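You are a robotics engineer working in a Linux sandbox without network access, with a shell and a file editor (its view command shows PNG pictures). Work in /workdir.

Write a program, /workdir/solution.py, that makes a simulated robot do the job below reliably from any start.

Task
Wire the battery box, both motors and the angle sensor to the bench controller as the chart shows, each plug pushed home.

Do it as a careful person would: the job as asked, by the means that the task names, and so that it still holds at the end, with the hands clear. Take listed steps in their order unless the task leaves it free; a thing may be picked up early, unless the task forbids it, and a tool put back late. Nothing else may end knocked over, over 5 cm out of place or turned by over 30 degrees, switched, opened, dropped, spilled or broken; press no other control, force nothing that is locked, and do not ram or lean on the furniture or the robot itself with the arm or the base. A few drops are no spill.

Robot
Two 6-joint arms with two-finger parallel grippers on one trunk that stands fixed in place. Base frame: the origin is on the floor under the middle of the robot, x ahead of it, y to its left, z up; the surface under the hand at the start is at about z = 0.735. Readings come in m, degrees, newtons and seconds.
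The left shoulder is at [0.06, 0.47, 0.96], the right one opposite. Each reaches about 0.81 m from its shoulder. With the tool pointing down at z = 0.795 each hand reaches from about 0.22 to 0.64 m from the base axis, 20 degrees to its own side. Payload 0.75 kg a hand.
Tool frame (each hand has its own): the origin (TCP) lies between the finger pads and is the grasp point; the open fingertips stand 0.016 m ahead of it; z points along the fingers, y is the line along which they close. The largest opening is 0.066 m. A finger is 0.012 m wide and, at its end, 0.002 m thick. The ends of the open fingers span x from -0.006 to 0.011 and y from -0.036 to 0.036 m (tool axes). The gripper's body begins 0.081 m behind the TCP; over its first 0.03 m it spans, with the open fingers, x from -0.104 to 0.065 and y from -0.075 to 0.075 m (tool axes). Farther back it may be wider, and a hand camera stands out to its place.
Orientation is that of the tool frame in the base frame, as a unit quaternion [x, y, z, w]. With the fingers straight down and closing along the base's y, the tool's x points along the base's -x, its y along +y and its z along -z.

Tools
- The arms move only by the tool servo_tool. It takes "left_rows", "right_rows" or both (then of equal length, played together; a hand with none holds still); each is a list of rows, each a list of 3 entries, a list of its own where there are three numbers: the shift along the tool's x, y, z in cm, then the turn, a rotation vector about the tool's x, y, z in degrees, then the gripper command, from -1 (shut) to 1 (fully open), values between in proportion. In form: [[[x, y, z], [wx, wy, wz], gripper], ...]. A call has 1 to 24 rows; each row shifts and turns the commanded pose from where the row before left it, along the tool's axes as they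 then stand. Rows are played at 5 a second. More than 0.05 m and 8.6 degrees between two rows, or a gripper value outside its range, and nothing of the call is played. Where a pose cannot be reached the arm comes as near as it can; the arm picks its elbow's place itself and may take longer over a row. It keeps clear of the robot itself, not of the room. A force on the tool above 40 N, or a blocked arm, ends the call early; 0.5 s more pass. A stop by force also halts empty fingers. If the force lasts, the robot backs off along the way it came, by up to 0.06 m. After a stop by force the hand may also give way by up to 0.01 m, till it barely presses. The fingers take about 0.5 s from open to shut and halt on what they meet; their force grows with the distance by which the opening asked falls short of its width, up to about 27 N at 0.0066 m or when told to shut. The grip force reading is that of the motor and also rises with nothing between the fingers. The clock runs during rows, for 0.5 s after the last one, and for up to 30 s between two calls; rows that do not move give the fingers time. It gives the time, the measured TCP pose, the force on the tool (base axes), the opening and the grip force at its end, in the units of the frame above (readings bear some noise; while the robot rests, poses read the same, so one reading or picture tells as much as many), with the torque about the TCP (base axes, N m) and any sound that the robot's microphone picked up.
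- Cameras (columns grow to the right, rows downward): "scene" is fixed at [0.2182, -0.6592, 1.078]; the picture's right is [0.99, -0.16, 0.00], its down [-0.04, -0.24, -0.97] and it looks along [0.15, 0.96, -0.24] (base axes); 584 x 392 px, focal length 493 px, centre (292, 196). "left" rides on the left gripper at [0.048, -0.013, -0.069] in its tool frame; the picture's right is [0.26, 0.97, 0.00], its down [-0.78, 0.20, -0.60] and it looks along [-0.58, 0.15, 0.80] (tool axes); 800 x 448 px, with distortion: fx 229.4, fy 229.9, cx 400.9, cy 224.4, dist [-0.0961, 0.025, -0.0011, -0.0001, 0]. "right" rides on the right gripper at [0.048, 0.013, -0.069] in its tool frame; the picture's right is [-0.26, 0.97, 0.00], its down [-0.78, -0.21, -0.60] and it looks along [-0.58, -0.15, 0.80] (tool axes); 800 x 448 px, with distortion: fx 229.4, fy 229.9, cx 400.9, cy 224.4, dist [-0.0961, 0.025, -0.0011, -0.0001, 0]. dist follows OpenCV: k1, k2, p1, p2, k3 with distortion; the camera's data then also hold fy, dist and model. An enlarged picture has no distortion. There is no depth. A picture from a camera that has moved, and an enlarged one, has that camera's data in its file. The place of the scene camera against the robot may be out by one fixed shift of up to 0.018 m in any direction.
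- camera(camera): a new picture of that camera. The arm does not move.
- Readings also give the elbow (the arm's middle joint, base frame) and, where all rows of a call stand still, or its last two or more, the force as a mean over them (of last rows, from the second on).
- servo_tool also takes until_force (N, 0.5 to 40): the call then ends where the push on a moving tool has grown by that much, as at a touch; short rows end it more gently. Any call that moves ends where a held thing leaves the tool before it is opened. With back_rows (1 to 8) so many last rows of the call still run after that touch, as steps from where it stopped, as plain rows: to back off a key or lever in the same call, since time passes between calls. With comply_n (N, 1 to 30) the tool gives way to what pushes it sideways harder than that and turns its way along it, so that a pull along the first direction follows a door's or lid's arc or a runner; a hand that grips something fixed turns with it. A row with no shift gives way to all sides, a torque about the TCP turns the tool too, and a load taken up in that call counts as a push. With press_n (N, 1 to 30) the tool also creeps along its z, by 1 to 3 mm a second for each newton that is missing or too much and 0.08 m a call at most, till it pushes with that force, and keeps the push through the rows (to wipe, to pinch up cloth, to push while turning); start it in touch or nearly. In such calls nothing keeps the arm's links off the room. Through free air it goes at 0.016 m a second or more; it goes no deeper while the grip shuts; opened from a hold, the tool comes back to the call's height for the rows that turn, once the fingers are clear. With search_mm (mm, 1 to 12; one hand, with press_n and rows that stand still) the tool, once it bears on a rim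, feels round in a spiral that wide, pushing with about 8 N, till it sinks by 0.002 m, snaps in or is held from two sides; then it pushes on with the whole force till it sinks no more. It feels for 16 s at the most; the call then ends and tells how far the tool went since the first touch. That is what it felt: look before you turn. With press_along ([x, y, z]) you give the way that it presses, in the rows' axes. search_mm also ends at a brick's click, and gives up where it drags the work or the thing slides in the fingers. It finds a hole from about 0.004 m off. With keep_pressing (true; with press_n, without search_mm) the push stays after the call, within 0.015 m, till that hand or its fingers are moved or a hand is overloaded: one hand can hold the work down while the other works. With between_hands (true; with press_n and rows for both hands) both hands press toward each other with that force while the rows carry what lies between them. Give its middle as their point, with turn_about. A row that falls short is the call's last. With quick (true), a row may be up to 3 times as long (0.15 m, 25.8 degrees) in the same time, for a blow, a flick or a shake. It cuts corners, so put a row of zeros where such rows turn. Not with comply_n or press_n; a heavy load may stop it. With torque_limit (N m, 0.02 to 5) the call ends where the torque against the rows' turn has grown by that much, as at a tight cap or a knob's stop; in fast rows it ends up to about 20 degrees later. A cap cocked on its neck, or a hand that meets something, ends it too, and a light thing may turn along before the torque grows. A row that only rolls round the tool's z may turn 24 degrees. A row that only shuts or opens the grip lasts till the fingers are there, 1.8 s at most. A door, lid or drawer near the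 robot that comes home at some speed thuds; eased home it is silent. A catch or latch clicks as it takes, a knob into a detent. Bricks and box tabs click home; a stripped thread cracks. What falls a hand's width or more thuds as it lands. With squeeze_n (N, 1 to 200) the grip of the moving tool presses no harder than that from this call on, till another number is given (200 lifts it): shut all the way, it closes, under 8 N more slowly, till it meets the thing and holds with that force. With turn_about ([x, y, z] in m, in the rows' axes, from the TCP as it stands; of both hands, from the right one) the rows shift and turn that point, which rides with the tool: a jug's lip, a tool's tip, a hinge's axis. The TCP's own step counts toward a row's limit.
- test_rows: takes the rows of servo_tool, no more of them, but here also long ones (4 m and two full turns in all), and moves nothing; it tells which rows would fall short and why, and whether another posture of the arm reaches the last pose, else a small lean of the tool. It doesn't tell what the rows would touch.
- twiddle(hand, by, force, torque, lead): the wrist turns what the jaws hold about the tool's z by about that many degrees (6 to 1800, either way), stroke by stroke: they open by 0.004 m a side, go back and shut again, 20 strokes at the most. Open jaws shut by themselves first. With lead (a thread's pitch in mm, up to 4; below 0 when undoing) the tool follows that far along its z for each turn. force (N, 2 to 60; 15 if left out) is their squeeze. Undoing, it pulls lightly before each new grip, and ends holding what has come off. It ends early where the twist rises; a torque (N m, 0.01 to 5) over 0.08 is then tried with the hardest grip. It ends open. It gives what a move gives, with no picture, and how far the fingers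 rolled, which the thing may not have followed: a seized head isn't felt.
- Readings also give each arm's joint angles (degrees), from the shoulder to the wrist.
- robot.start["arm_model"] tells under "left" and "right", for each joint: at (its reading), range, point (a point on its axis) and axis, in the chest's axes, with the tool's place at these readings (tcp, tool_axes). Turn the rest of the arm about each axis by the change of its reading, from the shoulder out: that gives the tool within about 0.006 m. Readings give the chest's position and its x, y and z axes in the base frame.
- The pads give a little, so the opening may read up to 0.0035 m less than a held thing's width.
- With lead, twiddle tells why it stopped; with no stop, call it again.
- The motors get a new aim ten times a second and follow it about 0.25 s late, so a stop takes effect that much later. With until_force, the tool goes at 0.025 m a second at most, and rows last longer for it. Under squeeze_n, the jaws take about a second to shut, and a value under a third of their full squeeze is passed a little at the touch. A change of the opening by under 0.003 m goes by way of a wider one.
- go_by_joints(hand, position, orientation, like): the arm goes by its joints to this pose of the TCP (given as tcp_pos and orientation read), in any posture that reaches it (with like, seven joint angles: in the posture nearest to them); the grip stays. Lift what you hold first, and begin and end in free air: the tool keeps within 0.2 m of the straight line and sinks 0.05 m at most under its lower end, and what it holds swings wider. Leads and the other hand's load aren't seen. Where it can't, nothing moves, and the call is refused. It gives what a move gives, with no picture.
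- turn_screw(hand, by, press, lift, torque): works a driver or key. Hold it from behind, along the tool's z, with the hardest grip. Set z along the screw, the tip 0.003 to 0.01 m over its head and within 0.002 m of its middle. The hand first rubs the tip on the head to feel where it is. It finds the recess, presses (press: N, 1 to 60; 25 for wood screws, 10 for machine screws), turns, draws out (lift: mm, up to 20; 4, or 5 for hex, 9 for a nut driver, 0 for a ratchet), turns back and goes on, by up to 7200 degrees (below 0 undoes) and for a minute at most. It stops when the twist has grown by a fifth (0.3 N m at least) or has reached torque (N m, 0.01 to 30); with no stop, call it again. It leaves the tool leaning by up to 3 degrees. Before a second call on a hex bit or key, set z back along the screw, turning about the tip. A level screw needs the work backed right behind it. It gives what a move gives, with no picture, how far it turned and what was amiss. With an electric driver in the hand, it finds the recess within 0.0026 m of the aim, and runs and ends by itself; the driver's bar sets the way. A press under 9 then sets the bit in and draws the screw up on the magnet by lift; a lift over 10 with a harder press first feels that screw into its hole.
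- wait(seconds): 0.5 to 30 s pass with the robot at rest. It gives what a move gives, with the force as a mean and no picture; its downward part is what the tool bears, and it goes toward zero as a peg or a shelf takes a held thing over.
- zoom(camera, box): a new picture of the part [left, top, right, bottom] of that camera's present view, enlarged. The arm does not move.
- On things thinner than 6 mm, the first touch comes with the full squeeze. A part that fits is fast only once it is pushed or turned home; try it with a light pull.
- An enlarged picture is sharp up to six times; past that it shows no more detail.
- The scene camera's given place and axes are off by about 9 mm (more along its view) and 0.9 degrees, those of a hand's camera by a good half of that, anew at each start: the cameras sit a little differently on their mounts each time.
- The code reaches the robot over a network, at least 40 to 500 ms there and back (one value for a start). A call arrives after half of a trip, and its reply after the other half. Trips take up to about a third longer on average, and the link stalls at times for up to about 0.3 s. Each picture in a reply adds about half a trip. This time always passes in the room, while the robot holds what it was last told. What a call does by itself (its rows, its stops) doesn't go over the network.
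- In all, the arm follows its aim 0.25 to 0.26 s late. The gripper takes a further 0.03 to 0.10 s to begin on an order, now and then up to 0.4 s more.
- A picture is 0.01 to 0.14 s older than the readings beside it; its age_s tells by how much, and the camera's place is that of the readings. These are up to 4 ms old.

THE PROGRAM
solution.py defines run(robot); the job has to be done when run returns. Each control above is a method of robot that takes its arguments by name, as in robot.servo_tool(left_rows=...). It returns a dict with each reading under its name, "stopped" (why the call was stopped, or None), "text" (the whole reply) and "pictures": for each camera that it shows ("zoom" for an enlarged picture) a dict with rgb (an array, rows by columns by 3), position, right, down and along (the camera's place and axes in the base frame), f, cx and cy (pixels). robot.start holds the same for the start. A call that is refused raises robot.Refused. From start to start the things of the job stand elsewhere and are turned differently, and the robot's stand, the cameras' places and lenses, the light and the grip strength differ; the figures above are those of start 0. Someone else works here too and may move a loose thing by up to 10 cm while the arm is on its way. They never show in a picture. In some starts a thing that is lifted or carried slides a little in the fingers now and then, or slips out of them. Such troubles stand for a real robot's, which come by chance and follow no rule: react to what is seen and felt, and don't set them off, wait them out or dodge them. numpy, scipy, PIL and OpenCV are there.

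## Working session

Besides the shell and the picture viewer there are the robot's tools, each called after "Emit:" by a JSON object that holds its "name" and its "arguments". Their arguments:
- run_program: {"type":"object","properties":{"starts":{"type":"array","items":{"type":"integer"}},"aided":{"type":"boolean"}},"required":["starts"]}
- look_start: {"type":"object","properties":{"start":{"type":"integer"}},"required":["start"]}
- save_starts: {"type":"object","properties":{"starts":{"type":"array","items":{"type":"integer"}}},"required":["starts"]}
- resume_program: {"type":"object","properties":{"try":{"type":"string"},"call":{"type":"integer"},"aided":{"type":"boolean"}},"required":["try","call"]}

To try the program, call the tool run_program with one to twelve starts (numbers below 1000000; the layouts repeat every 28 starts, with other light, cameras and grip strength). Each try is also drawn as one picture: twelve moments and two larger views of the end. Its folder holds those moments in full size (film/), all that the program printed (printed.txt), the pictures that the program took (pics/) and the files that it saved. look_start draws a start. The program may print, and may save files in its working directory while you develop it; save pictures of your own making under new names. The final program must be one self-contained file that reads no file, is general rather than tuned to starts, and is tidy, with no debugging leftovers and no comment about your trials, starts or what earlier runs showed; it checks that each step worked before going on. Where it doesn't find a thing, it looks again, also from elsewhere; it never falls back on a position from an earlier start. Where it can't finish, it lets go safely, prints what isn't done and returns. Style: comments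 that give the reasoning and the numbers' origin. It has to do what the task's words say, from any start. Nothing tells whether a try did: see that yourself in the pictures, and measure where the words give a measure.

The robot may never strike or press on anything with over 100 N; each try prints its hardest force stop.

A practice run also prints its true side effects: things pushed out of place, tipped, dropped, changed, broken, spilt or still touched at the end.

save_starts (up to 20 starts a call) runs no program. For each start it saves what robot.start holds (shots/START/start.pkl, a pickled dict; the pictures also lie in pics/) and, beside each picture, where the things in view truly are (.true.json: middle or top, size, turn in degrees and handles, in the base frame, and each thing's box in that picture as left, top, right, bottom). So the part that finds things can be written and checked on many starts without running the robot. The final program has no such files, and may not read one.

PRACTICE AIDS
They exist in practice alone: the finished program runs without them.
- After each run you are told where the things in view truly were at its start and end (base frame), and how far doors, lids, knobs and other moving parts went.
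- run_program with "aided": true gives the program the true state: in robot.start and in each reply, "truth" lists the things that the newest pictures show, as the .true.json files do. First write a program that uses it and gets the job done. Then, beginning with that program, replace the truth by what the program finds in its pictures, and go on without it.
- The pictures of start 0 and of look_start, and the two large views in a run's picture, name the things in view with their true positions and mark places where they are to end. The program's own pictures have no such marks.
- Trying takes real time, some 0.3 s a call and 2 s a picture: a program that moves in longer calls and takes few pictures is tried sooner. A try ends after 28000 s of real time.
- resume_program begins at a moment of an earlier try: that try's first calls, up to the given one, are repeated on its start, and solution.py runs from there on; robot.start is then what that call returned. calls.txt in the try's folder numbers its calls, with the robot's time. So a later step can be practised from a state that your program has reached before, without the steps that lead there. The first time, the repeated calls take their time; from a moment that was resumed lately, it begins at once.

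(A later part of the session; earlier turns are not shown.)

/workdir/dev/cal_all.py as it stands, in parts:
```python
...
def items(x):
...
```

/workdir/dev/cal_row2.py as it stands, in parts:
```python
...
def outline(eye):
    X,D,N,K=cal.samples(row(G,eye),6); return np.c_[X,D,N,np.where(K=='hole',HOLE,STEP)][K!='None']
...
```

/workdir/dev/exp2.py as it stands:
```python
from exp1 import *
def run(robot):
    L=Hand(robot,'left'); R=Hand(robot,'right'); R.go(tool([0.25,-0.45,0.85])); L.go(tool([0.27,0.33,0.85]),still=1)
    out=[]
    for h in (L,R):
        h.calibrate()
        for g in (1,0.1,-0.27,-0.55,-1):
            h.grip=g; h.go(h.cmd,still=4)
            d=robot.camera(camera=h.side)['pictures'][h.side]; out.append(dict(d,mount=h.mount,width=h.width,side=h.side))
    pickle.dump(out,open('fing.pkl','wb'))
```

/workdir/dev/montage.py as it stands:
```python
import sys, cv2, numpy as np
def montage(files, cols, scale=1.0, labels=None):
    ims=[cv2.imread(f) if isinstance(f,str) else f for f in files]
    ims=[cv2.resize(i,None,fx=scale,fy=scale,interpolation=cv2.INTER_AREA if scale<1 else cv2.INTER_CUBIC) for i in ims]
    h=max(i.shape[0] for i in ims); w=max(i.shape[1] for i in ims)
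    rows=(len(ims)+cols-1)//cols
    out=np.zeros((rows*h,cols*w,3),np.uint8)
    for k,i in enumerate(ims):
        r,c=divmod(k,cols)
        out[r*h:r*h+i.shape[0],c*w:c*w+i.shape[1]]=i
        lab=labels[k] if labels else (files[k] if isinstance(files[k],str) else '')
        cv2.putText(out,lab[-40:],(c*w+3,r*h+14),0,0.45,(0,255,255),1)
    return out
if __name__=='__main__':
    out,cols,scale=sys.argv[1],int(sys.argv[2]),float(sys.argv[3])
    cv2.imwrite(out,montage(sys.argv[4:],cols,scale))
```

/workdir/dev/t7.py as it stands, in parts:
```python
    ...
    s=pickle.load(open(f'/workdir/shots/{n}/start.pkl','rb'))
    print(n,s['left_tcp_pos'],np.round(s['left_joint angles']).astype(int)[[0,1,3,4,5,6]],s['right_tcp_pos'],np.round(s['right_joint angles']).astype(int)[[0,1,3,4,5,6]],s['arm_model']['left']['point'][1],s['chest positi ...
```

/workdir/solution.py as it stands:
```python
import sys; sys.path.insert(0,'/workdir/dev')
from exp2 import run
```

```bash
cd /workdir/dev; cat > p1_geometry.py <<'E'
"""Wire the battery box, both motors and the angle sensor to the bench controller.

The arms are soft and their readings are some millimetres and degrees out, while a socket leaves
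half a millimetre of play. So all fine work goes by the hand cameras: outline models of the fingers,
a plug and the row of devices are fitted to the pictures, in the frame of the tool.
"""
from dataclasses import dataclass

import cv2
import numpy as np
from scipy.ndimage import gaussian_filter1d
from scipy.optimize import least_squares
from scipy.spatial.transform import Rotation

MM = 0.001
DEG = np.pi / 180
TABLE = 0.735

# The four lines of the wiring chart: a lead's colour and the two sockets that it joins.
WIRING = {'red': ('battery box', 'PWR'), 'yellow': ('winch motor', 'B'),
          'blue': ('catch motor', 'A'), 'green': ('angle sensor', '2')}


class Trouble(Exception):
    """A step did not work; the text says what was seen or felt."""


# ---------------------------------------------------------------- poses (4 x 4 matrices)

def pose(R=None, p=(0, 0, 0)):
    T = np.eye(4)
    if R is not None:
        T[:3, :3] = R
    T[:3, 3] = p
    return T


def rot(vector):
    return cv2.Rodrigues(np.asarray(vector, float))[0]


def rotvec(R):
    return Rotation.from_matrix(R).as_rotvec()


def shift(x=0, y=0, z=0):
    return pose(p=(x, y, z))


def nudge(x):
    """The pose of a small shift x[:3] and turn x[3:]."""
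    return pose(rot(x[3:]), x[:3])


def inv(T):
    return pose(T[:3, :3].T, -T[:3, :3].T @ T[:3, 3])


def gap(A, B):
    """Shift and turn that lead from pose A to pose B, in the axes that both are given in."""
    return np.r_[B[:3, 3] - A[:3, 3], rotvec(B[:3, :3] @ A[:3, :3].T)]


def apply(T, points):
    return np.asarray(points) @ T[:3, :3].T + T[:3, 3]


def unit(v):
    return v / (np.linalg.norm(v, axis=-1, keepdims=True) + 1e-12)


def spread(mm, degrees):
    """Standard deviations of a pose's three shifts and three turns."""
    return np.r_[np.ones(3) * mm * MM, np.ones(3) * degrees * DEG]


def corners(T, half):
    return apply(T, np.array([(a, b, c) for a in (-1, 1) for b in (-1, 1) for c in (-1, 1)]) * half)


def flat(p, heading):
    """A level pose at p whose x axis has that heading."""
    return pose(rot([0, 0, heading]), p)


def heading_of(T):
    return np.arctan2(T[1, 0], T[0, 0])


def leaning(tilt):
    """Tool axes with the fingers down, closing along y, and their tips swung forward by tilt."""
    return rot([0, -tilt, 0]) @ np.diag([-1.0, 1.0, -1.0])


E
cat > p2_models.py <<'E'
# ---------------------------------------------------------------- shapes, as measured in enlarged pictures

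# An outline is an array with one row for each edge point: place (3), tangent (3), outward normal (3), kind.
STEP, CREASE, DARK = 0, 1, 2  # any change of colour; a faint fold inside a body; dark inside and light outside

# The devices are screwed down in one row. Its frame: origin on the table under the middle of the
# controller's front, x into the devices, y to the left. Each device: middle y, width, depth, height (mm).
DEVICES = [(271, 75, 65, 50), (170.2, 65.3, 50, 50), (0, 215.2, 70, 58), (-170.2, 65.3, 50, 50), (-270.7, 60, 50, 50)]
SOCKETS = {'battery box': 271, 'winch motor': 170.2, 'PWR': 85, 'A': 51, 'B': 17, 'C': -17, '1': -51, '2': -85,
           'catch motor': -170.2, 'angle sensor': -270.7}
ROUND = ('battery box', 'PWR')  # 6.4 mm across; the others are 13 x 9 mm

# A plug's frame: origin in the middle of its body, x toward its nose.
BODY = np.array([14, 8, 7]) * MM  # half sizes
NOSE = {'red': 10 * MM, 'yellow': 13 * MM, 'blue': 13 * MM, 'green': 13 * MM}

# Middle hue, half width of the hue range and least saturation; the table's wood has hue 28 to 43 and
# a saturation under 0.52. Purple is the angle sensor's housing.
HUES = {'red': (5, 13, 0.48), 'yellow': (46, 11, 0.57), 'green': (100, 30, 0.33), 'blue': (220, 16, 0.33),
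        'purple': (335, 22, 0.33)}

# Sections through a finger (mm): distance from its tip, tool x of the side that faces the camera, thickness.
FINGER = [(0, 6, 1.5), (40, 14.5, 20.3), (53, 19.5, 22), (64, 26.5, 24.5), (71, 24.5, 27), (80, 20, 33)]


def segment(a, b, outward, kind, spacing):
    a, b = np.asarray(a, float), np.asarray(b, float)
    n = max(1, round(np.linalg.norm(b - a) / spacing))
    points = a + (b - a) * ((np.arange(n) + 0.5) / n)[:, None]
    return np.c_[points, np.tile(np.r_[unit(b - a), outward, kind], (n, 1))]


def box_outline(lo, hi, radius, eye, spacing):
    """The silhouette of a box with rounded edges as seen from eye."""
    parts = []
    for k in range(3):
        ij = [(k + 1) % 3, (k + 2) % 3]
        for sign in np.array([(-1, -1), (-1, 1), (1, -1), (1, 1)]):
            corner = np.where(sign > 0, hi[ij], lo[ij])
            if ((eye[ij] - corner) * sign > 0).sum() != 1:
                continue
            # One of this edge's two faces is seen: the line of sight grazes its rounding.
            axis = corner - sign * radius
            sight = eye[ij] - axis
            sine, sight = radius / np.hypot(*sight), unit(sight)
            across = np.array([-sight[1], sight[0]])
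            normal = sight * sine + across * np.sign(across @ sign) * np.sqrt(1 - sine ** 2)
            a, b, outward = np.zeros((3, 3))
            a[ij] = b[ij] = axis + radius * normal
            outward[ij] = normal
            a[k], b[k] = lo[k] + radius + MM / 2, hi[k] - radius - MM / 2
            parts.append(segment(a, b, outward, STEP, spacing))
    return np.vstack(parts)


def socket_pose(name):
    return shift(0, SOCKETS[name] * MM, 30 * MM)


def socket_outline(name, spacing):
    middle = socket_pose(name)[:3, 3] - [0.2 * MM, 0, 0]
    if name in ROUND:
        angle = np.arange(0, 2 * np.pi, spacing / (4.8 * MM))
        outward = np.c_[0 * angle, np.cos(angle), np.sin(angle)]
        return np.c_[middle + 3.2 * MM * outward, np.cross([1, 0, 0], outward), outward, 0 * angle + DARK]
    y, z = np.eye(3)[1:] * MM
    return np.vstack([segment(middle + s * a - b, middle + s * a + b, unit(s * a), DARK, spacing)
                      for s in (-1, 1) for a, b in ((6.5 * y, 3.7 * z), (4.5 * z, 5.7 * y))])


def row_outline(eye, chief=None):
    """The devices' fronts and tops and their sockets; the chief socket gets three times the points."""
    boxes = np.vstack([box_outline(np.array([0, y - w / 2, 0]) * MM, np.array([d, y + w / 2, h]) * MM, 3.5 * MM, eye, 4 * MM)
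                       for y, w, d, h in DEVICES])
    boxes = boxes[(boxes[:, 0] < 5 * MM) | (boxes[:, 2] > 45 * MM)]
    return np.vstack([boxes] + [socket_outline(name, (0.5 if name == chief else 1.5) * MM) for name in SOCKETS])


def plug_outline(eye):
    """A plug's body, and the cone behind it that takes up the cable."""
    x0, x1, r0, r1 = np.array([-23.5, -15, 2.95, 4.07]) * MM
    sight = unit(eye[1:])
    sine = np.clip((r0 + (r1 - r0) / (x1 - x0) * (eye[0] - x0)) / np.hypot(*eye[1:]), -0.99, 0.99)
    normals = [sight * sine + s * np.array([-sight[1], sight[0]]) * np.sqrt(1 - sine ** 2) for s in (-1, 1)]
    cone = [segment(np.r_[x0, r0 * n], np.r_[x1, r1 * n], np.r_[0, n], STEP, MM) for n in normals]
    return np.vstack([box_outline(-BODY, BODY, 1.7 * MM, eye, 0.7 * MM)] + cone)


def finger_corner(side, width, up, near, outer):
    """A corner, in the tool's frame, of the finger's section that lies up (mm) from its tip."""
    ups, near_x, thickness = np.transpose(FINGER)
    x = np.interp(up, ups, near_x) if near else -4.1 - 0.34 * up
    y = 0.1 + (np.interp(up, ups, thickness) if outer else 0.09 * up)
    return np.array([x * MM, side * (width / 2 + y * MM), (16 - up) * MM])


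def finger_outline(width):
    parts = []
    for side in (-1, 1):
        edges = [((1, 1, 1), (22, 1, 1), [1, side, 0], 2), ((1, 0, 0), (30, 0, 0), [-1, -side, 0], 2.5),
                 ((0, 0, 0), (0, 1, 0), [0, -side, 1], 1.2), ((0, 1, 0), (0, 1, 1), [1, 0, 1], 1)]
        parts += [segment(finger_corner(side, width, *a), finger_corner(side, width, *b), outward, DARK, spacing * MM)
                  for a, b, outward, spacing in edges]
    return np.vstack(parts)


E
cat > p3_vision.py <<'E'
# ---------------------------------------------------------------- fitting outlines to pictures

def camera_pose(data):
    axes = Rotation.from_matrix(np.c_[data['right'], data['down'], data['along']]).as_matrix()
    return pose(axes, data['position'])


class Picture:
    """A hand camera's picture. Mount is the camera's pose on the tool; all points are in the tool's frame."""

    def __init__(self, data, mount):
        self.rgb = cv2.GaussianBlur(data['rgb'].astype(np.float32), (0, 0), 0.8)
        self.size = np.array(self.rgb.shape[1::-1])
        self.f = np.array([data['f'], data.get('fy', data['f'])])
        self.centre = np.array([data['cx'], data['cy']]) - 0.5
        self.dist = data.get('dist')
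        self.mount = mount
        self.hidden = np.zeros(self.rgb.shape[:2], np.uint8)

    def project(self, points):
        seen = apply(inv(self.mount), points)
        x = seen[..., :2] / np.maximum(seen[..., 2:], 0.005)
        if self.dist is not None:
            k1, k2, p1, p2, k3 = self.dist
            r2 = np.minimum((x ** 2).sum(-1, keepdims=True), 6.0)
            x = x * (1 + k1 * r2 + k2 * r2 ** 2 + k3 * r2 ** 3 + 2 * (x @ [p2, p1])[..., None]) + r2 * [p2, p1]
        return x * self.f + self.centre

    def ray(self, pixel):
        x = (np.asarray(pixel, float) - self.centre) / self.f
        if self.dist is not None:
            x = cv2.undistortPoints(x.reshape(1, 1, 2), np.eye(3), np.array(self.dist))[0, 0]
        return self.mount[:3, :3] @ np.r_[x, 1]

    def sees(self, pixels, margin=4):
        cells = np.round(pixels).astype(int)
        inside = ((cells >= margin) & (cells < self.size - margin)).all(-1)
        cells = np.clip(cells, 0, self.size - 1)
        return inside & (self.hidden[cells[..., 1], cells[..., 0]] == 0)

    def paint(self, bodies):
        """A mask of convex bodies, each given by its corners."""
        mask = np.zeros_like(self.hidden)
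        for points in bodies:
            cv2.fillConvexPoly(mask, cv2.convexHull(np.round(self.project(np.array(points)) * 4).astype(np.int32)), 1, shift=2)
        return mask

    def hide(self, mask, margin=3):
        self.hidden |= cv2.dilate(mask.astype(np.uint8), np.ones((2 * margin + 1,) * 2))

    def hide_fingers(self, width):
        self.hide(self.paint([[finger_corner(side, width, up, near, outer) for up in (a[0], b[0]) for near in (0, 1) for outer in (0, 1)]
                              for side in (-1, 1) for a, b in zip(FINGER, FINGER[1:])]))

    def mask(self, colour):
        hue, saturation, value = np.moveaxis(cv2.cvtColor(self.rgb / 255, cv2.COLOR_RGB2HSV), 2, 0)
        middle, half, least = HUES[colour]
        return ((np.abs((hue - middle + 180) % 360 - 180) < half) & (saturation > least) & (value > 0.14)).astype(np.float32)


@dataclass
class Fit:
    T: np.ndarray  # the thing's pose in the tool's frame
    edges: np.ndarray  # the outline's points that were in view
    good: np.ndarray  # which of them lie on an edge of the picture
    score: float = -np.inf

    @property
    def count(self):
        return self.good.sum()

    @property
    def share(self):
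        return self.count / max(1, len(self.good))


def lookup(image, pixels):
    pixels = np.asarray(pixels, np.float32)
    return cv2.remap(image, pixels[..., 0], pixels[..., 1], cv2.INTER_LINEAR, borderMode=cv2.BORDER_REPLICATE)


def in_picture(picture, T, edges):
    """The pixels of an outline at pose T, and its outward normals there."""
    points = apply(T, edges[:, :3])
    pixels = picture.project(points)
    along, outward = (picture.project(points + 1e-4 * edges[:, k:k + 3] @ T[:3, :3].T) - pixels for k in (3, 6))
    normals = unit(along)[:, ::-1] * [1, -1]
    return pixels, normals * np.where((outward * normals).sum(1) < 0, -1, 1)[:, None]


def find_edges(picture, pixels, normals, kind, reach, mask):
    """How far along each normal the likeliest edge lies. With a mask, only the rim of that colour counts."""
    steps = np.arange(-reach - 3, reach + 3.01, 0.25)
    lines = pixels[:, None] + normals[:, None] * steps[:, None]
    slope = 4 * gaussian_filter1d(lookup(picture.rgb, lines), 2, axis=1, order=1)
    strength = np.where((kind == DARK)[:, None], np.maximum(slope.mean(2), 0), np.sqrt((slope ** 2).mean(2)))
    if mask is not None:
        inside = lookup(mask, lines)
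        strength = strength * (np.roll(inside, 12, 1) - np.roll(inside, -12, 1) > 0.5)
    # A slope of 1.2 grey levels a pixel lies just above the cameras' grain.
    peak = (strength >= np.roll(strength, 1, 1)) & (strength > np.roll(strength, -1, 1)) & (strength > 1.2)
    value = peak * (np.abs(steps) <= reach) * np.sqrt(strength) * np.exp(-0.5 * (steps / (0.6 * reach)) ** 2) * picture.sees(lines)
    return steps[value.argmax(1)], value.max(1) > 0


def solve(picture, edges, targets, normals, weight, T, guess, sigma, tolerance):
    """From T on, the pose near guess that lays the outline on the targets; far targets count less and less."""
    x = gap(np.eye(4), T @ inv(guess))
    points = apply(guess, edges[:, :3])

    def misses(x):
        return ((picture.project(apply(nudge(x), points)) - targets) * normals).sum(1)

    for _ in range(5):
        miss = misses(x)
        J = np.array([(misses(x + 1e-6 * e) - miss) / 1e-6 for e in np.eye(6)]).T
        weighted = J.T * weight / (1 + (miss / tolerance) ** 2)
        x = x - np.linalg.solve(weighted @ J + np.diag(sigma ** -2.0), weighted @ miss + x / sigma ** 2)
    return nudge(x) @ guess


def refine(picture, outline, T, guess, sigma, mask=None, reaches=(10, 6, 3, 2)):
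    """Draw an outline onto the nearby edges, searching over ever fewer pixels."""
    for reach in reaches:
        edges = outline(apply(inv(T), picture.mount[:3, 3]))
        pixels, normals = in_picture(picture, T, edges)
        seen = picture.sees(pixels)
        edges, pixels, normals = edges[seen], pixels[seen], normals[seen]
        if len(edges) < 8:
            return Fit(guess, edges, np.zeros(len(edges), bool))
        distance, found = find_edges(picture, pixels, normals, edges[:, 9], reach, mask)
        targets = pixels + normals * distance[:, None]
        T = solve(picture, edges, targets, normals, found / reach, T, guess, sigma, reach / 3)
    good = found & (np.abs(((picture.project(apply(T, edges[:, :3])) - targets) * normals).sum(1)) < 1.2)
    surprise = ((gap(np.eye(4), T @ inv(guess)) / sigma) ** 2).sum()
    return Fit(T, edges, good, good.sum() - 0.3 * len(good) - 0.5 * surprise)


def edge_directions(picture, mask, shrink):
    """A shrunk picture of the edges' directions, as cosine and sine of the double angle."""
    small = cv2.resize(picture.rgb if mask is None else 100 * mask, None, fx=1 / shrink, fy=1 / shrink, interpolation=cv2.INTER_AREA)
    gx, gy = (np.atleast_3d(cv2.Sobel(small, cv2.CV_32F, dx, 1 - dx) / 8) for dx in (1, 0))
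    free = cv2.resize(cv2.dilate(picture.hidden, np.ones((9, 9))), small.shape[1::-1], interpolation=cv2.INTER_NEAREST) == 0
    field = np.dstack([(gx * gx - gy * gy).mean(2), (2 * gx * gy).mean(2)]) * (free / ((gx * gx + gy * gy).mean(2) + 9))[..., None]
    return cv2.GaussianBlur(field.astype(np.float32), (0, 0), 1.0)


def locate(picture, outline, guess, sigma, mask=None, tries=32, shrink=4):
    """Find a thing whose pose is guess, give or take sigma (shifts, and turns about the TCP).

    Views of it from that range are slid over the shrunk picture; the best matches are then refined.
    """
    fits = [refine(picture, outline, guess, guess, sigma, mask)]
    edges = outline(apply(inv(guess), picture.mount[:3, 3]))
    expected = in_picture(picture, guess, edges)[0]
    near = (np.abs(expected / picture.size - 0.5) < 0.65).all(1)
    if near.sum() < 8:
        return fits[0]
    edges, expected = edges[near], expected[near]
    poses = [guess] + [nudge(sigma * x) @ guess for x in np.random.default_rng(0).normal(size=(tries, 6))]
    views = [in_picture(picture, T, edges) for T in poses]
    slides = np.array([np.median(pixels - expected, 0) for pixels, _ in views])
    span = int(min(2.5 * slides.std(0).max(), 250) / shrink) + 2
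    side = 2 * span + 1
    field = np.pad(edge_directions(picture, mask, shrink), ((side, side), (side, side), (0, 0)))
    matches = []
    for T, (pixels, normals), slide in zip(poses, views, slides):
        score = np.zeros((side, side), np.float32)
        for (u, v), (a, b) in zip(np.round((pixels - slide + 0.5) / shrink - 0.5).astype(int) + span + 1, normals):
            if 0 <= u <= field.shape[1] - side and 0 <= v <= field.shape[0] - side:
                score += field[v:v + side, u:u + side] @ np.float32([a * a - b * b, 2 * a * b])
        v, u = np.unravel_index(score.argmax(), score.shape)
        matches.append((score.max(), T, pixels - slide + shrink * (np.array([u, v]) - span), normals))
    for _, T, targets, normals in sorted(matches, key=lambda match: -match[0])[:tries // 6]:
        T = solve(picture, edges, targets, normals, np.full(len(edges), 0.05), T, guess, sigma, 1000)
        fits.append(refine(picture, outline, T, guess, sigma, mask))
    best = max(fits, key=lambda fit: fit.score)
    for reaches in ((24, 24, 16, 10, 6, 3, 2), (10, 10, 6, 3, 2), (4, 3, 2)):
        best = max(best, refine(picture, outline, best.T, guess, sigma, mask, reaches), key=lambda fit: fit.score)
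    return best


def thick_spots(picture, colour, tool, height, radius):
    """Where, on the level plane at that height, the colour is thicker than twice radius; the thickest first."""
    depth = cv2.distanceTransform(((picture.mask(colour) > 0) & (picture.hidden == 0)).astype(np.uint8), cv2.DIST_L2, 5)
    eye = apply(tool, picture.mount[:3, 3])
    spots = []
    for v, u in np.argwhere((depth >= 2) & (depth == cv2.dilate(depth, np.ones((5, 5))))):
        ray = tool[:3, :3] @ picture.ray((u, v))
        if ray[2] < -0.1:
            distance = (height - eye[2]) / ray[2]
            spots.append((depth[v, u] * distance / picture.f[0], eye + distance * ray))
    kept = []
    for thickness, place in sorted(spots, key=lambda spot: -spot[0]):
        if thickness > radius and all(np.linalg.norm(place - other) > 3 * radius + 8 * MM for other in kept):
            kept.append(place)
    return kept


E
cat > p4_arm.py <<'E'
# ---------------------------------------------------------------- one arm

OPEN = 0.066

# Joints from the waist to the wrist's roll. Friction holds each one still till its aim is SLACK ahead of it;
# STIFFNESS (N m a radian) is the motor's torque over that lead. Both were measured from the readings.
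SLACK = np.array([0.3, 0.55, 0.35, 0.1, 0.1, 0.3]) * DEG
STIFFNESS = np.array([55, 265, 210, 20, 130, 10])


class Arm:
    """Moves are planned in joint angles, so that friction can be made up for joint by joint.

    The angles q are the true ones as far as known: the readings plus the offsets that the camera has shown.
    """

    def __init__(self, robot, side):
        self.robot, self.side = robot, side
        self.outward = 1 if side == 'left' else -1
        start, model = robot.start, robot.start['arm_model'][side]
        chest = pose(np.transpose(start['chest axes']), start['chest position'])
        self.joints = [i for i, (low, high) in enumerate(model['range']) if high > low]
        self.model_angles = np.array(model['at'])[self.joints] * DEG
        self.model_points = apply(chest, np.array(model['point'])[self.joints])
        self.model_axes = unit(np.array(model['axis'])[self.joints] @ chest[:3, :3].T)
        self.model_tool = chest @ pose(Rotation.from_matrix(np.transpose(model['tool_axes'])).as_matrix(), model['tcp'])
        self.offsets = np.zeros(6)
        self.lead = np.zeros(6)  # of the aim over the reading, in the middle of the slack
        self.opening = OPEN
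        self.read(start)
        self.aim = self.reading
        self.view = start['pictures'][side]
        self.mount = inv(self.T) @ camera_pose(self.view)

    def kinematics(self, q):
        """The tool's pose and the Jacobian."""
        T, axes, points = np.eye(4), [], []
        for axis, point, angle in zip(self.model_axes, self.model_points, q - self.model_angles):
            axes.append(T[:3, :3] @ axis)
            points.append(apply(T, point))
            R = rot(axis * angle)
            T = T @ pose(R, point - R @ point)
        T = T @ self.model_tool
        return T, np.vstack([np.cross(axes, T[:3, 3] - points).T, np.transpose(axes)])

    def angles_for(self, T, q=None):
        """Joint angles for a pose, near q or else with the elbow up; None where it is out of reach."""
        if q is None:
            x, y, _ = apply(T, [0, 0, -0.2]) - self.model_points[1]
            waist = -self.outward * np.arctan2(y, x)
            q = np.array([waist, 25 * DEG, 95 * DEG, 0, 60 * DEG, waist])
        for _ in range(30):
            there, J = self.kinematics(q)
            error = gap(there, T)
            if np.abs(error).max() < 1e-6:
                return q
            step = np.linalg.solve(J.T @ J + 1e-6 * np.eye(6), J.T @ error)
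            q = q + step / max(1, np.abs(step).max() / 0.3)
        return None

    def ease(self, T):
        """Degrees to spare at a pose, before the elbow or the wrist is too straight or a joint is near its end."""
        q = self.angles_for(T)
        if q is None:
            return -90
        _, shoulder, elbow, forearm, wrist, roll = (q - self.offsets) / DEG
        return min(2 * (67 - shoulder), elbow - 25, 165 - elbow, 130 - abs(forearm), wrist - 12, 120 - wrist, 165 - abs(roll))

    @property
    def q(self):
        return self.reading + self.offsets

    @property
    def T(self):
        return self.kinematics(self.q)[0]

    def read(self, reply):
        # The joint readings are rounded to 0.1 degrees, a millimetre at the tool; its pose is read finer.
        tool = pose(Rotation.from_quat(reply[self.side + '_orientation']).as_matrix(), reply[self.side + '_tcp_pos'])
        rounded = np.array(reply[self.side + '_joint angles'])[self.joints] * DEG
        exact = self.angles_for(tool, rounded)
        self.reading = rounded if exact is None else exact
        self.width = reply[self.side + '_width']
        self.force = np.array(reply[self.side + '_wrist_force'])

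    def play(self, aims, rest=1):
        """One row for each of these aims of the motors, then rest rows that stand still. Gives the reply's text."""
        grip = 2 * self.opening / OPEN - 1
        poses = [self.kinematics(aim)[0] for aim in [self.aim] + aims + aims[-1:] * rest]
        steps = [gap(np.eye(4), inv(a) @ b) for a, b in zip(poses, poses[1:])]
        rows = [[(100 * step[:3]).tolist(), (step[3:] / DEG).tolist(), grip] for step in steps]
        before, text = self.reading, ''
        for first in range(0, len(rows), 24):
            reply = self.robot.servo_tool(**{self.side + '_rows': rows[first:first + 24]})
            self.read(reply)
            text += reply['text']
            if reply['stopped'] or 'out of reach' in reply['text']:
                # After that the rows count from where the tool has got to.
                self.aim = self.reading
                raise Trouble(f"the {self.side} arm was stopped: {reply['stopped'] or 'out of reach'}")
        self.aim = aims[-1]
        moved, ahead = self.reading - before, self.aim - self.reading
        self.lead = np.where(np.abs(moved) > 0.15 * DEG, ahead - np.sign(moved) * SLACK, np.clip(self.lead, ahead - SLACK, ahead + SLACK))
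        return text

    def aim_for(self, q, motion):
        """The aim that brings the joints to q while they turn in the sense of motion."""
        return q - self.offsets + self.lead + SLACK * np.clip(motion / (0.1 * DEG), -1, 1)

    def move(self, *poses, stride=0.035):
        """Go through the poses, at most stride and 7 degrees a row, straight in the joint angles."""
        aims, q = [self.aim], self.q
        for T in poses:
            goal = self.angles_for(T)
            if goal is None:
                raise Trouble(f'a pose is out of reach of the {self.side} arm')
            a, b = self.aim_for(q, goal - q), self.aim_for(goal, goal - q)
            way = [self.kinematics(a + (b - a) * share)[0] for share in np.linspace(0, 1, 5)]
            longest = np.max([np.linalg.norm(gap(A, B).reshape(2, 3), axis=1) for A, B in zip(way, way[1:])], 0)
            count = int(4 * max(longest / [stride, 7 * DEG])) + 1
            # The first aim only takes up the slack, so that all joints set off together.
            aims += self.between(aims[-1], a) + [a + (b - a) * k / count for k in range(1, count + 1)]
            q = goal
        self.play(aims[1:])

    def between(self, a, b):
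        count = int(np.abs(b - a).max() / (2 * DEG)) + 1
        return [a + (b - a) * k / count for k in range(1, count + 1)]

    def settle(self, T, tolerance, tries=4):
        for _ in range(tries):
            self.move(T, stride=0.012)
            if np.linalg.norm(gap(self.T, T)[:3]) < tolerance:
                break

    def set_opening(self, opening):
        self.opening = opening
        self.play([self.aim], rest=3)

    def look(self, points=None, fingers=True):
        """A picture, enlarged (up to the six times that are sharp) on the given points of the tool's frame."""
        if points is None:
            data = self.robot.camera(camera=self.side)['pictures'][self.side]
        else:
            whole = Picture(self.view, self.mount)
            pixels = np.clip(whole.project(points), 0, whole.size)
            half = whole.size / 2 * np.clip(((np.ptp(pixels, axis=0) + 20) / whole.size).max(), 1 / 6, 1)
            middle = np.clip((pixels.min(0) + pixels.max(0)) / 2, half, whole.size - half)
            box = [int(round(v)) for v in np.r_[middle - half, middle + half]]
            data = self.robot.zoom(camera=self.side, box=box)['pictures']['zoom']
        picture = Picture(data, self.mount)
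        if fingers:
            picture.hide_fingers(self.width)
        return picture


E
cat > p5_job.py <<'E'
# ---------------------------------------------------------------- the job

class Job:
    def __init__(self, robot):
        self.arms = [Arm(robot, 'right'), Arm(robot, 'left')]
        self.row = None
        self.sightings = []  # of the row: arm, joint readings, the row's pose in the tool's frame

    def lookout(self, arm, y=0.22, x=0.28):
        """A pose from which the camera sees leads and devices past the fingers, and where the other arm is free."""
        return pose(leaning(28 * DEG), (x, arm.outward * y, TABLE + 0.2))

    def find_mount(self, arm):
        """The camera sits some millimetres off its given place: find it from the dark fingers over the light table."""
        for x, y in ((0.25, 0.2), (0.22, 0.26), (0.3, 0.15), (0.2, 0.16)):
            arm.move(pose(leaning(0), (x, arm.outward * y, TABLE + 0.2)))
            edges = finger_outline(arm.width)
            picture = arm.look(np.r_[edges[:, :3], corners(shift(z=0.016), [0.02, 0.04, 0])], fingers=False)
            fit = locate(picture, lambda eye: edges, np.eye(4), spread(4, 0.3), tries=48)
            if fit.share > 0.8:
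                arm.mount = inv(fit.T) @ arm.mount
                return
        raise Trouble(f'the {arm.side} camera does not make out the fingers')

    def find_row(self, arm):
        """Find the devices: the first time from the purple sensor at their end, later from where they were seen."""
        for y, x in ((0.22, 0.28), (0.12, 0.3), (0.32, 0.3), (0.2, 0.22)):
            arm.move(self.lookout(arm, y, x))
            picture = arm.look()
            guesses = [self.row] if self.row is not None else []
            for spot in thick_spots(picture, 'purple', arm.T, TABLE + 0.035, 8 * MM)[:3]:
                guesses.append(shift(spot[0] - 0.015, spot[1] - SOCKETS['angle sensor'] * MM, TABLE))
            for guess in guesses:
                fit = locate(picture, row_outline, inv(arm.T) @ guess, spread(12, 3.5), tries=72, shrink=2)
                if fit.count > 250 and fit.share > 0.6:
                    picture = arm.look(apply(fit.T, fit.edges[np.abs(apply(arm.T @ fit.T, fit.edges[:, :3])[:, 1] - arm.T[1, 3]) < 0.25, :3]))
                    fit = locate(picture, row_outline, fit.T, spread(4, 1))
                    self.learn(arm, fit.T)
                    return
        raise Trouble(f'the {arm.side} camera does not find the devices')

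    def learn(self, arm, seen):
        """Fit the row's place on the table and the offsets of all joints to every sighting so far."""
        self.sightings.append((arm, arm.reading, seen))
        start = self.row if self.row is not None else arm.T @ seen

        def unpack(x):
            return flat((x[0], x[1], TABLE), x[2]), dict(zip(self.arms, x[3:].reshape(2, 6)))

        def misses(x):
            row, offsets = unpack(x)
            seen = [gap(a.kinematics(q + offsets[a])[0], row @ inv(T)) / spread(2, 0.6) for a, q, T in self.sightings]
            return np.concatenate(seen + [x[3:] / (1.5 * DEG)])

        x = least_squares(misses, np.r_[start[:2, 3], heading_of(start), np.zeros(12)], loss='soft_l1').x
        self.row, offsets = unpack(x)
        for a in self.arms:
            a.offsets = offsets[a]

    def prepare(self):
        for arm in sorted(self.arms, key=lambda a: -a.outward * a.T[1, 3]):
            self.find_mount(arm)
        for arm in self.arms:
            self.find_row(arm)
E
cat > build.sh <<'E'
cd /workdir/dev; cat p1_geometry.py p2_models.py p3_vision.py p4_arm.py p5_job.py > sol.py
E
cat > h.py <<'E'
"""development harness: logs and overlays around sol.py"""
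import sol, cv2, pickle, sys, time, numpy as np
from sol import *
np.set_printoptions(precision=1, suppress=True, linewidth=200)
S6=np.r_[[1000]*3,[57.3]*3]
LOG=None; STATE=dict(n=0,calls=0,t=0); REC=[]
def log(*a):
    global LOG
    if LOG is None: LOG=open('log.txt','w')
    print(f"[{STATE['calls']}]",*a,file=LOG,flush=True)
def show(pic,fit=None,im=None):
    if im is None:
        im=(255*(np.clip(pic.rgb[:,:,::-1],0,255)/255)**0.8).astype(np.uint8).copy()
        cv2.drawContours(im,cv2.findContours(pic.hidden,cv2.RETR_LIST,cv2.CHAIN_APPROX_SIMPLE)[0],-1,(0,160,255),1)
    if fit is not None and len(fit.edges):
        for u,g in zip(pic.project(apply(fit.T,fit.edges[:,:3])),fit.good):
            cv2.circle(im,tuple(np.round(np.clip(u,-1e3,2e3)*16).astype(int)),18,(255,255,0) if g else (255,0,255),-1,cv2.LINE_AA,4)
    return im
def install(robot):
    for name in ('servo_tool','camera','zoom','wait','go_by_joints'):
        def wrap(f):
            def g(**k):
                r=f(**k); STATE['calls']+=1; STATE['t']=r['time_s']; STATE['reply']=r
                extra=[l for l in r['text'].split('\n') if l.startswith(('heard','stopped','left hand','right hand'))]
                if extra or r['stopped']: log('   !',r['stopped'],extra)
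                return r
            return g
        setattr(robot,name,wrap(getattr(robot,name)))
    locate0=sol.locate
    def locate(pic,outline,guess,sigma,mask=None,**k):
        f=locate0(pic,outline,guess,sigma,mask,**k); STATE['n']+=1
        who=sys._getframe(1).f_code.co_name
        pic.im=show(pic,f,getattr(pic,'im',None)); cv2.imwrite(f"v{STATE['calls']:03d}.jpg",pic.im)
        log(f'  {who}: {f.count}/{len(f.good)} change',gap(np.eye(4),f.T@inv(guess))*S6)
        return f
    sol.locate=locate
    look0=Arm.look
    def look(s,*a,**k):
        p=look0(s,*a,**k); r=STATE['reply']; d=list(r['pictures'].values())[0]
        d={k:v for k,v in d.items() if k!='rgb'}; d['png']=cv2.imencode('.jpg',list(r['pictures'].values())[0]['rgb'],[cv2.IMWRITE_JPEG_QUALITY,97])[1]
        REC.append(dict(d,call=STATE['calls'],who=sys._getframe(1).f_code.co_name,side=s.side,mount=s.mount,T=s.T,reading=s.reading,width=s.width,truth=r.get('truth')))
        return p
    Arm.look=look
def dump(**k): pickle.dump(dict(k,pics=REC),open('rec.pkl','wb'))
def load(run):
    d=pickle.load(open(f'/workdir/runs/{run}/rec.pkl','rb'))
    for p in d['pics']: p['rgb']=cv2.imdecode(p['png'],1)
    return d
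E
cat > exp3.py <<'E'
from h import *
def run(robot):
    install(robot); j=Job(robot); obs=[]
    try:
        j.prepare(); print('row',j.row[:3,3]*1000,heading_of(j.row)/DEG,[a.offsets/DEG for a in j.arms])
        for a in j.arms:
            for name in ('battery box','winch motor','A','2','catch motor','angle sensor'):
                for tilt in (10,35):
                    T=j.row@socket_pose(name)@pose(leaning(tilt*DEG),(-.075,0,.04))
                    if a.ease(T)<5: continue
                    a.move(T); g=inv(a.T)@j.row
                    pic=a.look(corners(g@socket_pose(name),[0,.12,.03])); f=sol.locate(pic,row_outline,g,spread(6,2.5))
                    log(a.side,name,tilt,'track',gap(T,a.T)*S6)
                    if f.share>.6: obs.append((a.side,a.reading,f.T,name,tilt))
            a.move(j.lookout(a)); a.look()
    finally: dump(obs=obs,first=[(a.side,q,T) for a,q,T in j.sightings],row=j.row,start={k:v for k,v in robot.start.items()})
E
sh build.sh; python -c "import h"; sed -i 's/exp2/exp3/' ../solution.py
```

```text
(no output)
```

Emit:
{"name": "run_program", "arguments": {"starts": [0,10,22,26], "aided": true}}

```text
start 0: the program crashed; ended at 3 s after 2 calls; force stops 0; side effects: none; picture: runs/010_start0/film.png
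truly, at the start (base frame, m): red lead middle [0.343, 0.463, 0.738]; red plug middle [0.456, 0.483, 0.742], turned -107.0 degrees; red plug middle [0.425, 0.384, 0.742], turned -107.0 degrees; yellow lead middle [0.251, 0.174, 0.738]; yellow plug middle [0.362, 0.208, 0.742], turned -99.0 degrees; yellow plug middle [0.345, 0.106, 0.742], turned -99.0 degrees; blue lead middle [0.328, 0.069, 0.742]; blue plug middle [0.44, 0.021, 0.742], turned -82.0 degrees; blue plug middle [0.425, 0.124, 0.742], turned -82.0 degrees; green lead middle [0.239, -0.086, 0.738]; green plug middle [0.355, -0.089, 0.742], turned -65.0 degrees; green plug middle [0.311, 0.005, 0.742], turned -65.0 degrees; wiring chart middle [0.733, 0.064, 0.868], turned -89.0 degrees; fork post middle [0.354, 0.605, 0.8], turned -90.0 degrees
truly, at the end (base frame, m): red lead middle [0.343, 0.463, 0.738]; red plug middle [0.456, 0.483, 0.742], turned -107.0 degrees; red plug middle [0.425, 0.384, 0.742], turned -107.0 degrees; yellow lead middle [0.251, 0.174, 0.738]; yellow plug middle [0.362, 0.208, 0.742], turned -99.0 degrees; yellow plug middle [0.345, 0.106, 0.742], turned -99.0 degrees; blue lead middle [0.328, 0.069, 0.742]; blue plug middle [0.44, 0.021, 0.742], turned -82.0 degrees; blue plug middle [0.425, 0.124, 0.742], turned -82.0 degrees; green lead middle [0.239, -0.086, 0.738]; green plug middle [0.355, -0.089, 0.742], turned -65.0 degrees; green plug middle [0.311, 0.005, 0.742], turned -65.0 degrees; wiring chart middle [0.733, 0.064, 0.868], turned -89.0 degrees; fork post middle [0.354, 0.605, 0.8], turned -90.0 degrees
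Traceback (most recent call last):
  File "/workdir/dev/exp3.py", line 5, in run
    j.prepare(); print('row',j.row[:3,3]*1000,heading_of(j.row)/DEG,[a.offsets/DEG for a in j.arms])
    ~~~~~~~~~^^
  File "/workdir/dev/sol.py", line 617, in prepare
    self.find_mount(arm)
    ~~~~~~~~~~~~~~~^^^^^
  File "/workdir/dev/sol.py", line 573, in find_mount
    picture = arm.look(np.r_[edges[:, :3], corners(shift(z=0.016), [0.02, 0.04, 0])], fingers=False)
  File "/workdir/dev/h.py", line 39, in look
    p=look0(s,*a,**k); r=STATE['reply']; d=list(r['pictures'].values())[0]
  File "/workdir/dev/sol.py", line 549, in look
    data = self.robot.zoom(camera=self.side, box=box)['pictures']['zoom']
           ~~~~~~~~~~~~~~~^^^^^^^^^^^^^^^^^^^^^^^^^^^
  File "/workdir/dev/h.py", line 23, in g
    r=f(**k); STATE['calls']+=1; STATE['t']=r['time_s']; STATE['reply']=r
                                            ~^^^^^^^^^^
KeyError: 'time_s'

start 10: the program crashed; ended at 3 s after 2 calls; force stops 0; side effects: none; picture: runs/010_start10/film.png
truly, at the start (base frame, m): red lead middle [0.306, 0.272, 0.738]; red plug middle [0.429, 0.258, 0.742], turned -121.0 degrees; red plug middle [0.354, 0.176, 0.742], turned -121.0 degrees; yellow lead middle [0.336, -0.013, 0.738]; yellow plug middle [0.44, 0.039, 0.742], turned -90.0 degrees; yellow plug middle [0.44, -0.065, 0.742], turned -90.0 degrees; blue lead middle [0.344, 0.154, 0.738]; blue plug middle [0.45, 0.107, 0.742], turned -88.0 degrees; blue plug middle [0.446, 0.211, 0.742], turned -88.0 degrees; green lead middle [0.284, -0.197, 0.738]; green plug middle [0.4, -0.206, 0.742], turned -68.0 degrees; green plug middle [0.36, -0.11, 0.742], turned -68.0 degrees; fork post middle [0.404, 0.555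, 0.8], turned -90.0 degrees; throwing ball middle [0.404, 0.627, 0.769], turned 90.0 degrees; boom extension middle [0.317, 0.637, 0.744], turned -92.0 degrees
truly, at the end (base frame, m): red lead middle [0.306, 0.272, 0.738]; red plug middle [0.429, 0.258, 0.742], turned -121.0 degrees; red plug middle [0.354, 0.176, 0.742], turned -121.0 degrees; yellow lead middle [0.336, -0.013, 0.738]; yellow plug middle [0.44, 0.039, 0.742], turned -90.0 degrees; yellow plug middle [0.44, -0.065, 0.742], turned -90.0 degrees; blue lead middle [0.344, 0.154, 0.738]; blue plug middle [0.45, 0.107, 0.742], turned -88.0 degrees; blue plug middle [0.446, 0.211, 0.742], turned -88.0 degrees; green lead middle [0.284, -0.197, 0.738]; green plug middle [0.4, -0.206, 0.742], turned -68.0 degrees; green plug middle [0.36, -0.11, 0.742], turned -68.0 degrees; fork post middle [0.404, 0.555, 0.8], turned -90.0 degrees
Traceback (most recent call last):
  File "/workdir/dev/exp3.py", line 5, in run
    j.prepare(); print('row',j.row[:3,3]*1000,heading_of(j.row)/DEG,[a.offsets/DEG for a in j.arms])
    ~~~~~~~~~^^
  File "/workdir/dev/sol.py", line 617, in prepare
    self.find_mount(arm)
    ~~~~~~~~~~~~~~~^^^^^
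  File "/workdir/dev/sol.py", line 573, in find_mount
    picture = arm.look(np.r_[edges[:, :3], corners(shift(z=0.016), [0.02, 0.04, 0])], fingers=False)
  File "/workdir/dev/h.py", line 39, in look
    p=look0(s,*a,**k); r=STATE['reply']; d=list(r['pictures'].values())[0]
  File "/workdir/dev/sol.py", line 549, in look
    data = self.robot.zoom(camera=self.side, box=box)['pictures']['zoom']
           ~~~~~~~~~~~~~~~^^^^^^^^^^^^^^^^^^^^^^^^^^^
  File "/workdir/dev/h.py", line 23, in g
    r=f(**k); STATE['calls']+=1; STATE['t']=r['time_s']; STATE['reply']=r
                                            ~^^^^^^^^^^
KeyError: 'time_s'

start 22: the program crashed; ended at 3 s after 2 calls; force stops 0; side effects: none; picture: runs/010_start22/film.png
truly, at the start (base frame, m): red lead middle [0.312, 0.234, 0.738]; red plug middle [0.403, 0.304, 0.742], turned -79.0 degrees; red plug middle [0.422, 0.202, 0.742], turned -79.0 degrees; yellow lead middle [0.265, -0.175, 0.739]; yellow plug middle [0.313, -0.071, 0.742], turned -54.0 degrees; yellow plug middle [0.381, -0.151, 0.742], turned -50.0 degrees; blue lead middle [0.322, 0.084, 0.738]; blue plug middle [0.418, 0.019, 0.742], turned -98.0 degrees; blue plug middle [0.432, 0.122, 0.742], turned -98.0 degrees; green lead middle [0.245, -0.198, 0.738]; green plug middle [0.291, -0.299, 0.742], turned -130.0 degrees; green plug middle [0.362, -0.227, 0.742], turned -125.0 degrees
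truly, at the end (base frame, m): red lead middle [0.312, 0.234, 0.738]; red plug middle [0.403, 0.304, 0.742], turned -79.0 degrees; red plug middle [0.422, 0.202, 0.742], turned -79.0 degrees; yellow lead middle [0.265, -0.175, 0.739]; yellow plug middle [0.313, -0.071, 0.742], turned -54.0 degrees; yellow plug middle [0.381, -0.151, 0.742], turned -50.0 degrees; blue lead middle [0.322, 0.084, 0.738]; blue plug middle [0.418, 0.019, 0.742], turned -98.0 degrees; blue plug middle [0.432, 0.122, 0.742], turned -98.0 degrees; green lead middle [0.245, -0.198, 0.738]; green plug middle [0.291, -0.299, 0.742], turned -130.0 degrees; green plug middle [0.362, -0.227, 0.742], turned -125.0 degrees
Traceback (most recent call last):
  File "/workdir/dev/exp3.py", line 5, in run
    j.prepare(); print('row',j.row[:3,3]*1000,heading_of(j.row)/DEG,[a.offsets/DEG for a in j.arms])
    ~~~~~~~~~^^
  File "/workdir/dev/sol.py", line 617, in prepare
    self.find_mount(arm)
    ~~~~~~~~~~~~~~~^^^^^
  File "/workdir/dev/sol.py", line 573, in find_mount
    picture = arm.look(np.r_[edges[:, :3], corners(shift(z=0.016), [0.02, 0.04, 0])], fingers=False)
  File "/workdir/dev/h.py", line 39, in look
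    p=look0(s,*a,**k); r=STATE['reply']; d=list(r['pictures'].values())[0]
  File "/workdir/dev/sol.py", line 549, in look
    data = self.robot.zoom(camera=self.side, box=box)['pictures']['zoom']
           ~~~~~~~~~~~~~~~^^^^^^^^^^^^^^^^^^^^^^^^^^^
  File "/workdir/dev/h.py", line 23, in g
    r=f(**k); STATE['calls']+=1; STATE['t']=r['time_s']; STATE['reply']=r
                                            ~^^^^^^^^^^
KeyError: 'time_s'

start 26: the program crashed; ended at 3 s after 2 calls; force stops 0; side effects: none; picture: runs/010_start26/film.png
truly, at the start (base frame, m): red lead middle [0.247, 0.129, 0.739]; red plug middle [0.312, 0.223, 0.742], turned -61.0 degrees; red plug middle [0.359, 0.133, 0.742], turned -60.0 degrees; yellow lead middle [0.323, -0.169, 0.738]; yellow plug middle [0.415, -0.097, 0.742], turned -79.0 degrees; yellow plug middle [0.435, -0.199, 0.742], turned -79.0 degrees; blue lead middle [0.296, 0.026, 0.738]; blue plug middle [0.399, -0.026, 0.742], turned -89.0 degrees; blue plug middle [0.401, 0.078, 0.742], turned -91.0 degrees; green lead middle [0.308, -0.307, 0.738]; green plug middle [0.399, -0.38, 0.742], turned -102.0 degrees; green plug middle [0.421, -0.278, 0.742], turned -102.0 degrees; fork post middle [0.354, 0.405, 0.8], turned -90.0 degrees; wiring chart middle [0.711, -0.074, 0.868], turned -91.0 degrees
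truly, at the end (base frame, m): red lead middle [0.247, 0.129, 0.739]; red plug middle [0.312, 0.223, 0.742], turned -61.0 degrees; red plug middle [0.359, 0.133, 0.742], turned -60.0 degrees; yellow lead middle [0.323, -0.169, 0.738]; yellow plug middle [0.415, -0.097, 0.742], turned -79.0 degrees; yellow plug middle [0.435, -0.199, 0.742], turned -79.0 degrees; blue lead middle [0.296, 0.026, 0.738]; blue plug middle [0.399, -0.026, 0.742], turned -89.0 degrees; blue plug middle [0.401, 0.078, 0.742], turned -91.0 degrees; green lead middle [0.308, -0.307, 0.738]; green plug middle [0.399, -0.38, 0.742], turned -102.0 degrees; green plug middle [0.421, -0.278, 0.742], turned -102.0 degrees; fork post middle [0.354, 0.405, 0.8], turned -90.0 degrees; wiring chart middle [0.711, -0.074, 0.868], turned -91.0 degrees
Traceback (most recent call last):
  File "/workdir/dev/exp3.py", line 5, in run
    j.prepare(); print('row',j.row[:3,3]*1000,heading_of(j.row)/DEG,[a.offsets/DEG for a in j.arms])
    ~~~~~~~~~^^
  File "/workdir/dev/sol.py", line 617, in prepare
    self.find_mount(arm)
    ~~~~~~~~~~~~~~~^^^^^
  File "/workdir/dev/sol.py", line 573, in find_mount
    picture = arm.look(np.r_[edges[:, :3], corners(shift(z=0.016), [0.02, 0.04, 0])], fingers=False)
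  File "/workdir/dev/h.py", line 39, in look
    p=look0(s,*a,**k); r=STATE['reply']; d=list(r['pictures'].values())[0]
  File "/workdir/dev/sol.py", line 549, in look
    data = self.robot.zoom(camera=self.side, box=box)['pictures']['zoom']
           ~~~~~~~~~~~~~~~^^^^^^^^^^^^^^^^^^^^^^^^^^^
  File "/workdir/dev/h.py", line 23, in g
    r=f(**k); STATE['calls']+=1; STATE['t']=r['time_s']; STATE['reply']=r
                                            ~^^^^^^^^^^
KeyError: 'time_s'
```

```bash
cd /workdir/dev; sed -i "s/STATE\['t'\]=r\['time_s'\]; //" h.py; sed -i "s/r\['text'\].split/r.get('text','').split/; s/if extra or r\['stopped'\]/if extra or r.get('stopped')/" h.py
```

```text
(no output)
```

Emit:
{"name": "run_program", "arguments": {"starts": [0], "aided": true}}

```text
start 0: the program ran to its end; ended at 73 s after 42 calls; force stops 0; side effects: none; picture: runs/011_start0/film.png
truly, at the start (base frame, m): red lead middle [0.343, 0.463, 0.738]; red plug middle [0.456, 0.483, 0.742], turned -107.0 degrees; red plug middle [0.425, 0.384, 0.742], turned -107.0 degrees; yellow lead middle [0.251, 0.174, 0.738]; yellow plug middle [0.362, 0.208, 0.742], turned -99.0 degrees; yellow plug middle [0.345, 0.106, 0.742], turned -99.0 degrees; blue lead middle [0.328, 0.069, 0.742]; blue plug middle [0.44, 0.021, 0.742], turned -82.0 degrees; blue plug middle [0.425, 0.124, 0.742], turned -82.0 degrees; green lead middle [0.239, -0.086, 0.738]; green plug middle [0.355, -0.089, 0.742], turned -65.0 degrees; green plug middle [0.311, 0.005, 0.742], turned -65.0 degrees; wiring chart middle [0.733, 0.064, 0.868], turned -89.0 degrees; fork post middle [0.354, 0.605, 0.8], turned -90.0 degrees
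truly, at the end (base frame, m): red lead middle [0.343, 0.463, 0.738]; red plug middle [0.456, 0.483, 0.742], turned -107.0 degrees; red plug middle [0.425, 0.384, 0.742], turned -107.0 degrees; yellow lead middle [0.251, 0.174, 0.738]; yellow plug middle [0.362, 0.208, 0.742], turned -99.0 degrees; yellow plug middle [0.345, 0.106, 0.742], turned -99.0 degrees; blue lead middle [0.328, 0.069, 0.742]; blue plug middle [0.44, 0.021, 0.742], turned -82.0 degrees; blue plug middle [0.425, 0.124, 0.742], turned -82.0 degrees; green lead middle [0.239, -0.086, 0.738]; green plug middle [0.355, -0.089, 0.742], turned -65.0 degrees; green plug middle [0.311, 0.005, 0.742], turned -65.0 degrees; fork post middle [0.354, 0.605, 0.8], turned -90.0 degrees
row [477.2 118.  735. ] 0.6949466986802052 [array([ 0.5,  0.1, -0.7, -0.8,  1.2, -0.4]), array([-0.2,  0.4, -0.6,  0.6,  3.2, -0.2])]
```

```bash
cd /workdir/runs/011_start0; cat log.txt; ls v*.jpg | tr '\n' ' '; python /workdir/dev/montage.py /workdir/view/m.jpg 3 0.75 $(ls v*.jpg | sed -n '3,14p')
```

```text
[2]   find_mount: 60/66 change [ 2.   2.5 -4.8  0.   0.1 -0. ]
[4]   find_mount: 58/65 change [ 2.1  0.6 -8.7  0.3  0.1 -0.2]
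[6]   find_row: 387/410 change [-11.4  13.   10.9  -1.1   0.9   0.7]
[7]   find_row: 164/183 change [-0.4  0.1  0.5 -0.  -0.1 -0.1]
[9]   find_row: 487/544 change [ 1.2 -5.5 -2.3  2.9 -0.6  0.1]
[10]   find_row: 381/411 change [ 1.7  1.6  1.1  0.3 -0.5  0. ]
[12]   run: 129/162 change [-6.3  2.3 -1.   0.6  0.7  1.2]
[12] right 2 10 track [-1.4 -3.7 -5.9 -0.8  0.4  0.1]
[14]   run: 189/202 change [-4.8 -2.4 -0.6 -0.   0.4 -0.1]
[14] right 2 35 track [-0.5  3.1 -5.5 -0.2  0.2 -0.3]
[16]   run: 110/119 change [-3.8  0.3 -3.5 -0.7  0.3  0.3]
[16] right catch motor 10 track [ 2.3 -2.4  2.5  0.1 -0.5 -0.6]
[18]   run: 171/173 change [-4.7 -2.7 -0.5  0.1  0.4  0.2]
[18] right catch motor 35 track [-0.6  0.4  1.  -0.3  0.1  0.5]
[20]   run: 87/93 change [-4.2  0.5 -1.3 -0.5 -0.2  0.3]
[20] right angle sensor 10 track [ 2.6 -0.5  2.2  0.3  0.1 -0.8]
[22]   run: 113/114 change [-5.  -1.8 -0.3  0.3 -0.   0.8]
[22] right angle sensor 35 track [-2.3  3.8 -0.7  0.3  0.3  0.8]
[26]   run: 99/103 change [-5.  -2.4  1.4  0.5 -0.   0.1]
[26] left battery box 10 track [-5.5  0.6 -4.8 -0.3  0.9 -0. ]
[28]   run: 115/123 change [-2.9 -1.7  1.1  0.5  0.1  0.1]
[28] left winch motor 10 track [ 0.8 -1.6  3.6  0.  -0.4  0.1]
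[30]   run: 160/178 change [-9.6  0.2  0.1  0.5  2.6 -0.2]
[30] left winch motor 35 track [ 2.6 -2.1  0.5 -0.5 -0.2 -0.3]
[32]   run: 162/166 change [-0.9 -2.2  0.2  0.3  0.2 -0.1]
[32] left A 10 track [-3.2  0.5 -2.6  0.4  0.5 -0.5]
[34]   run: 210/235 change [-6.  -1.1 -1.7 -0.1  2.5 -0.4]
[34] left A 35 track [ 2.4 -1.  -0.3 -0.1 -0.1  0.4]
[36]   run: 166/174 change [ 1.5 -1.7 -0.1  0.3  0.1  0.1]
[36] left 2 10 track [-1.7  0.9 -1.1  0.5 -0.  -0. ]
[38]   run: 177/191 change [-2.1 -2.  -2.6 -0.5  2.4 -0.4]
[38] left 2 35 track [ 0.8  0.2 -3.7  0.2  0.6 -0. ]
[40]   run: 169/189 change [ 2.  -0.3 -1.4  0.1  0.3  0. ]
[40] left catch motor 35 track [-0.5 -1.5  2.4  0.3 -0.5 -0.2]
v002.jpg v004.jpg v006.jpg v007.jpg v009.jpg v010.jpg v012.jpg v014.jpg v016.jpg v018.jpg v020.jpg v022.jpg v026.jpg v028.jpg v030.jpg v032.jpg v034.jpg v036.jpg v038.jpg v040.jpg 
```

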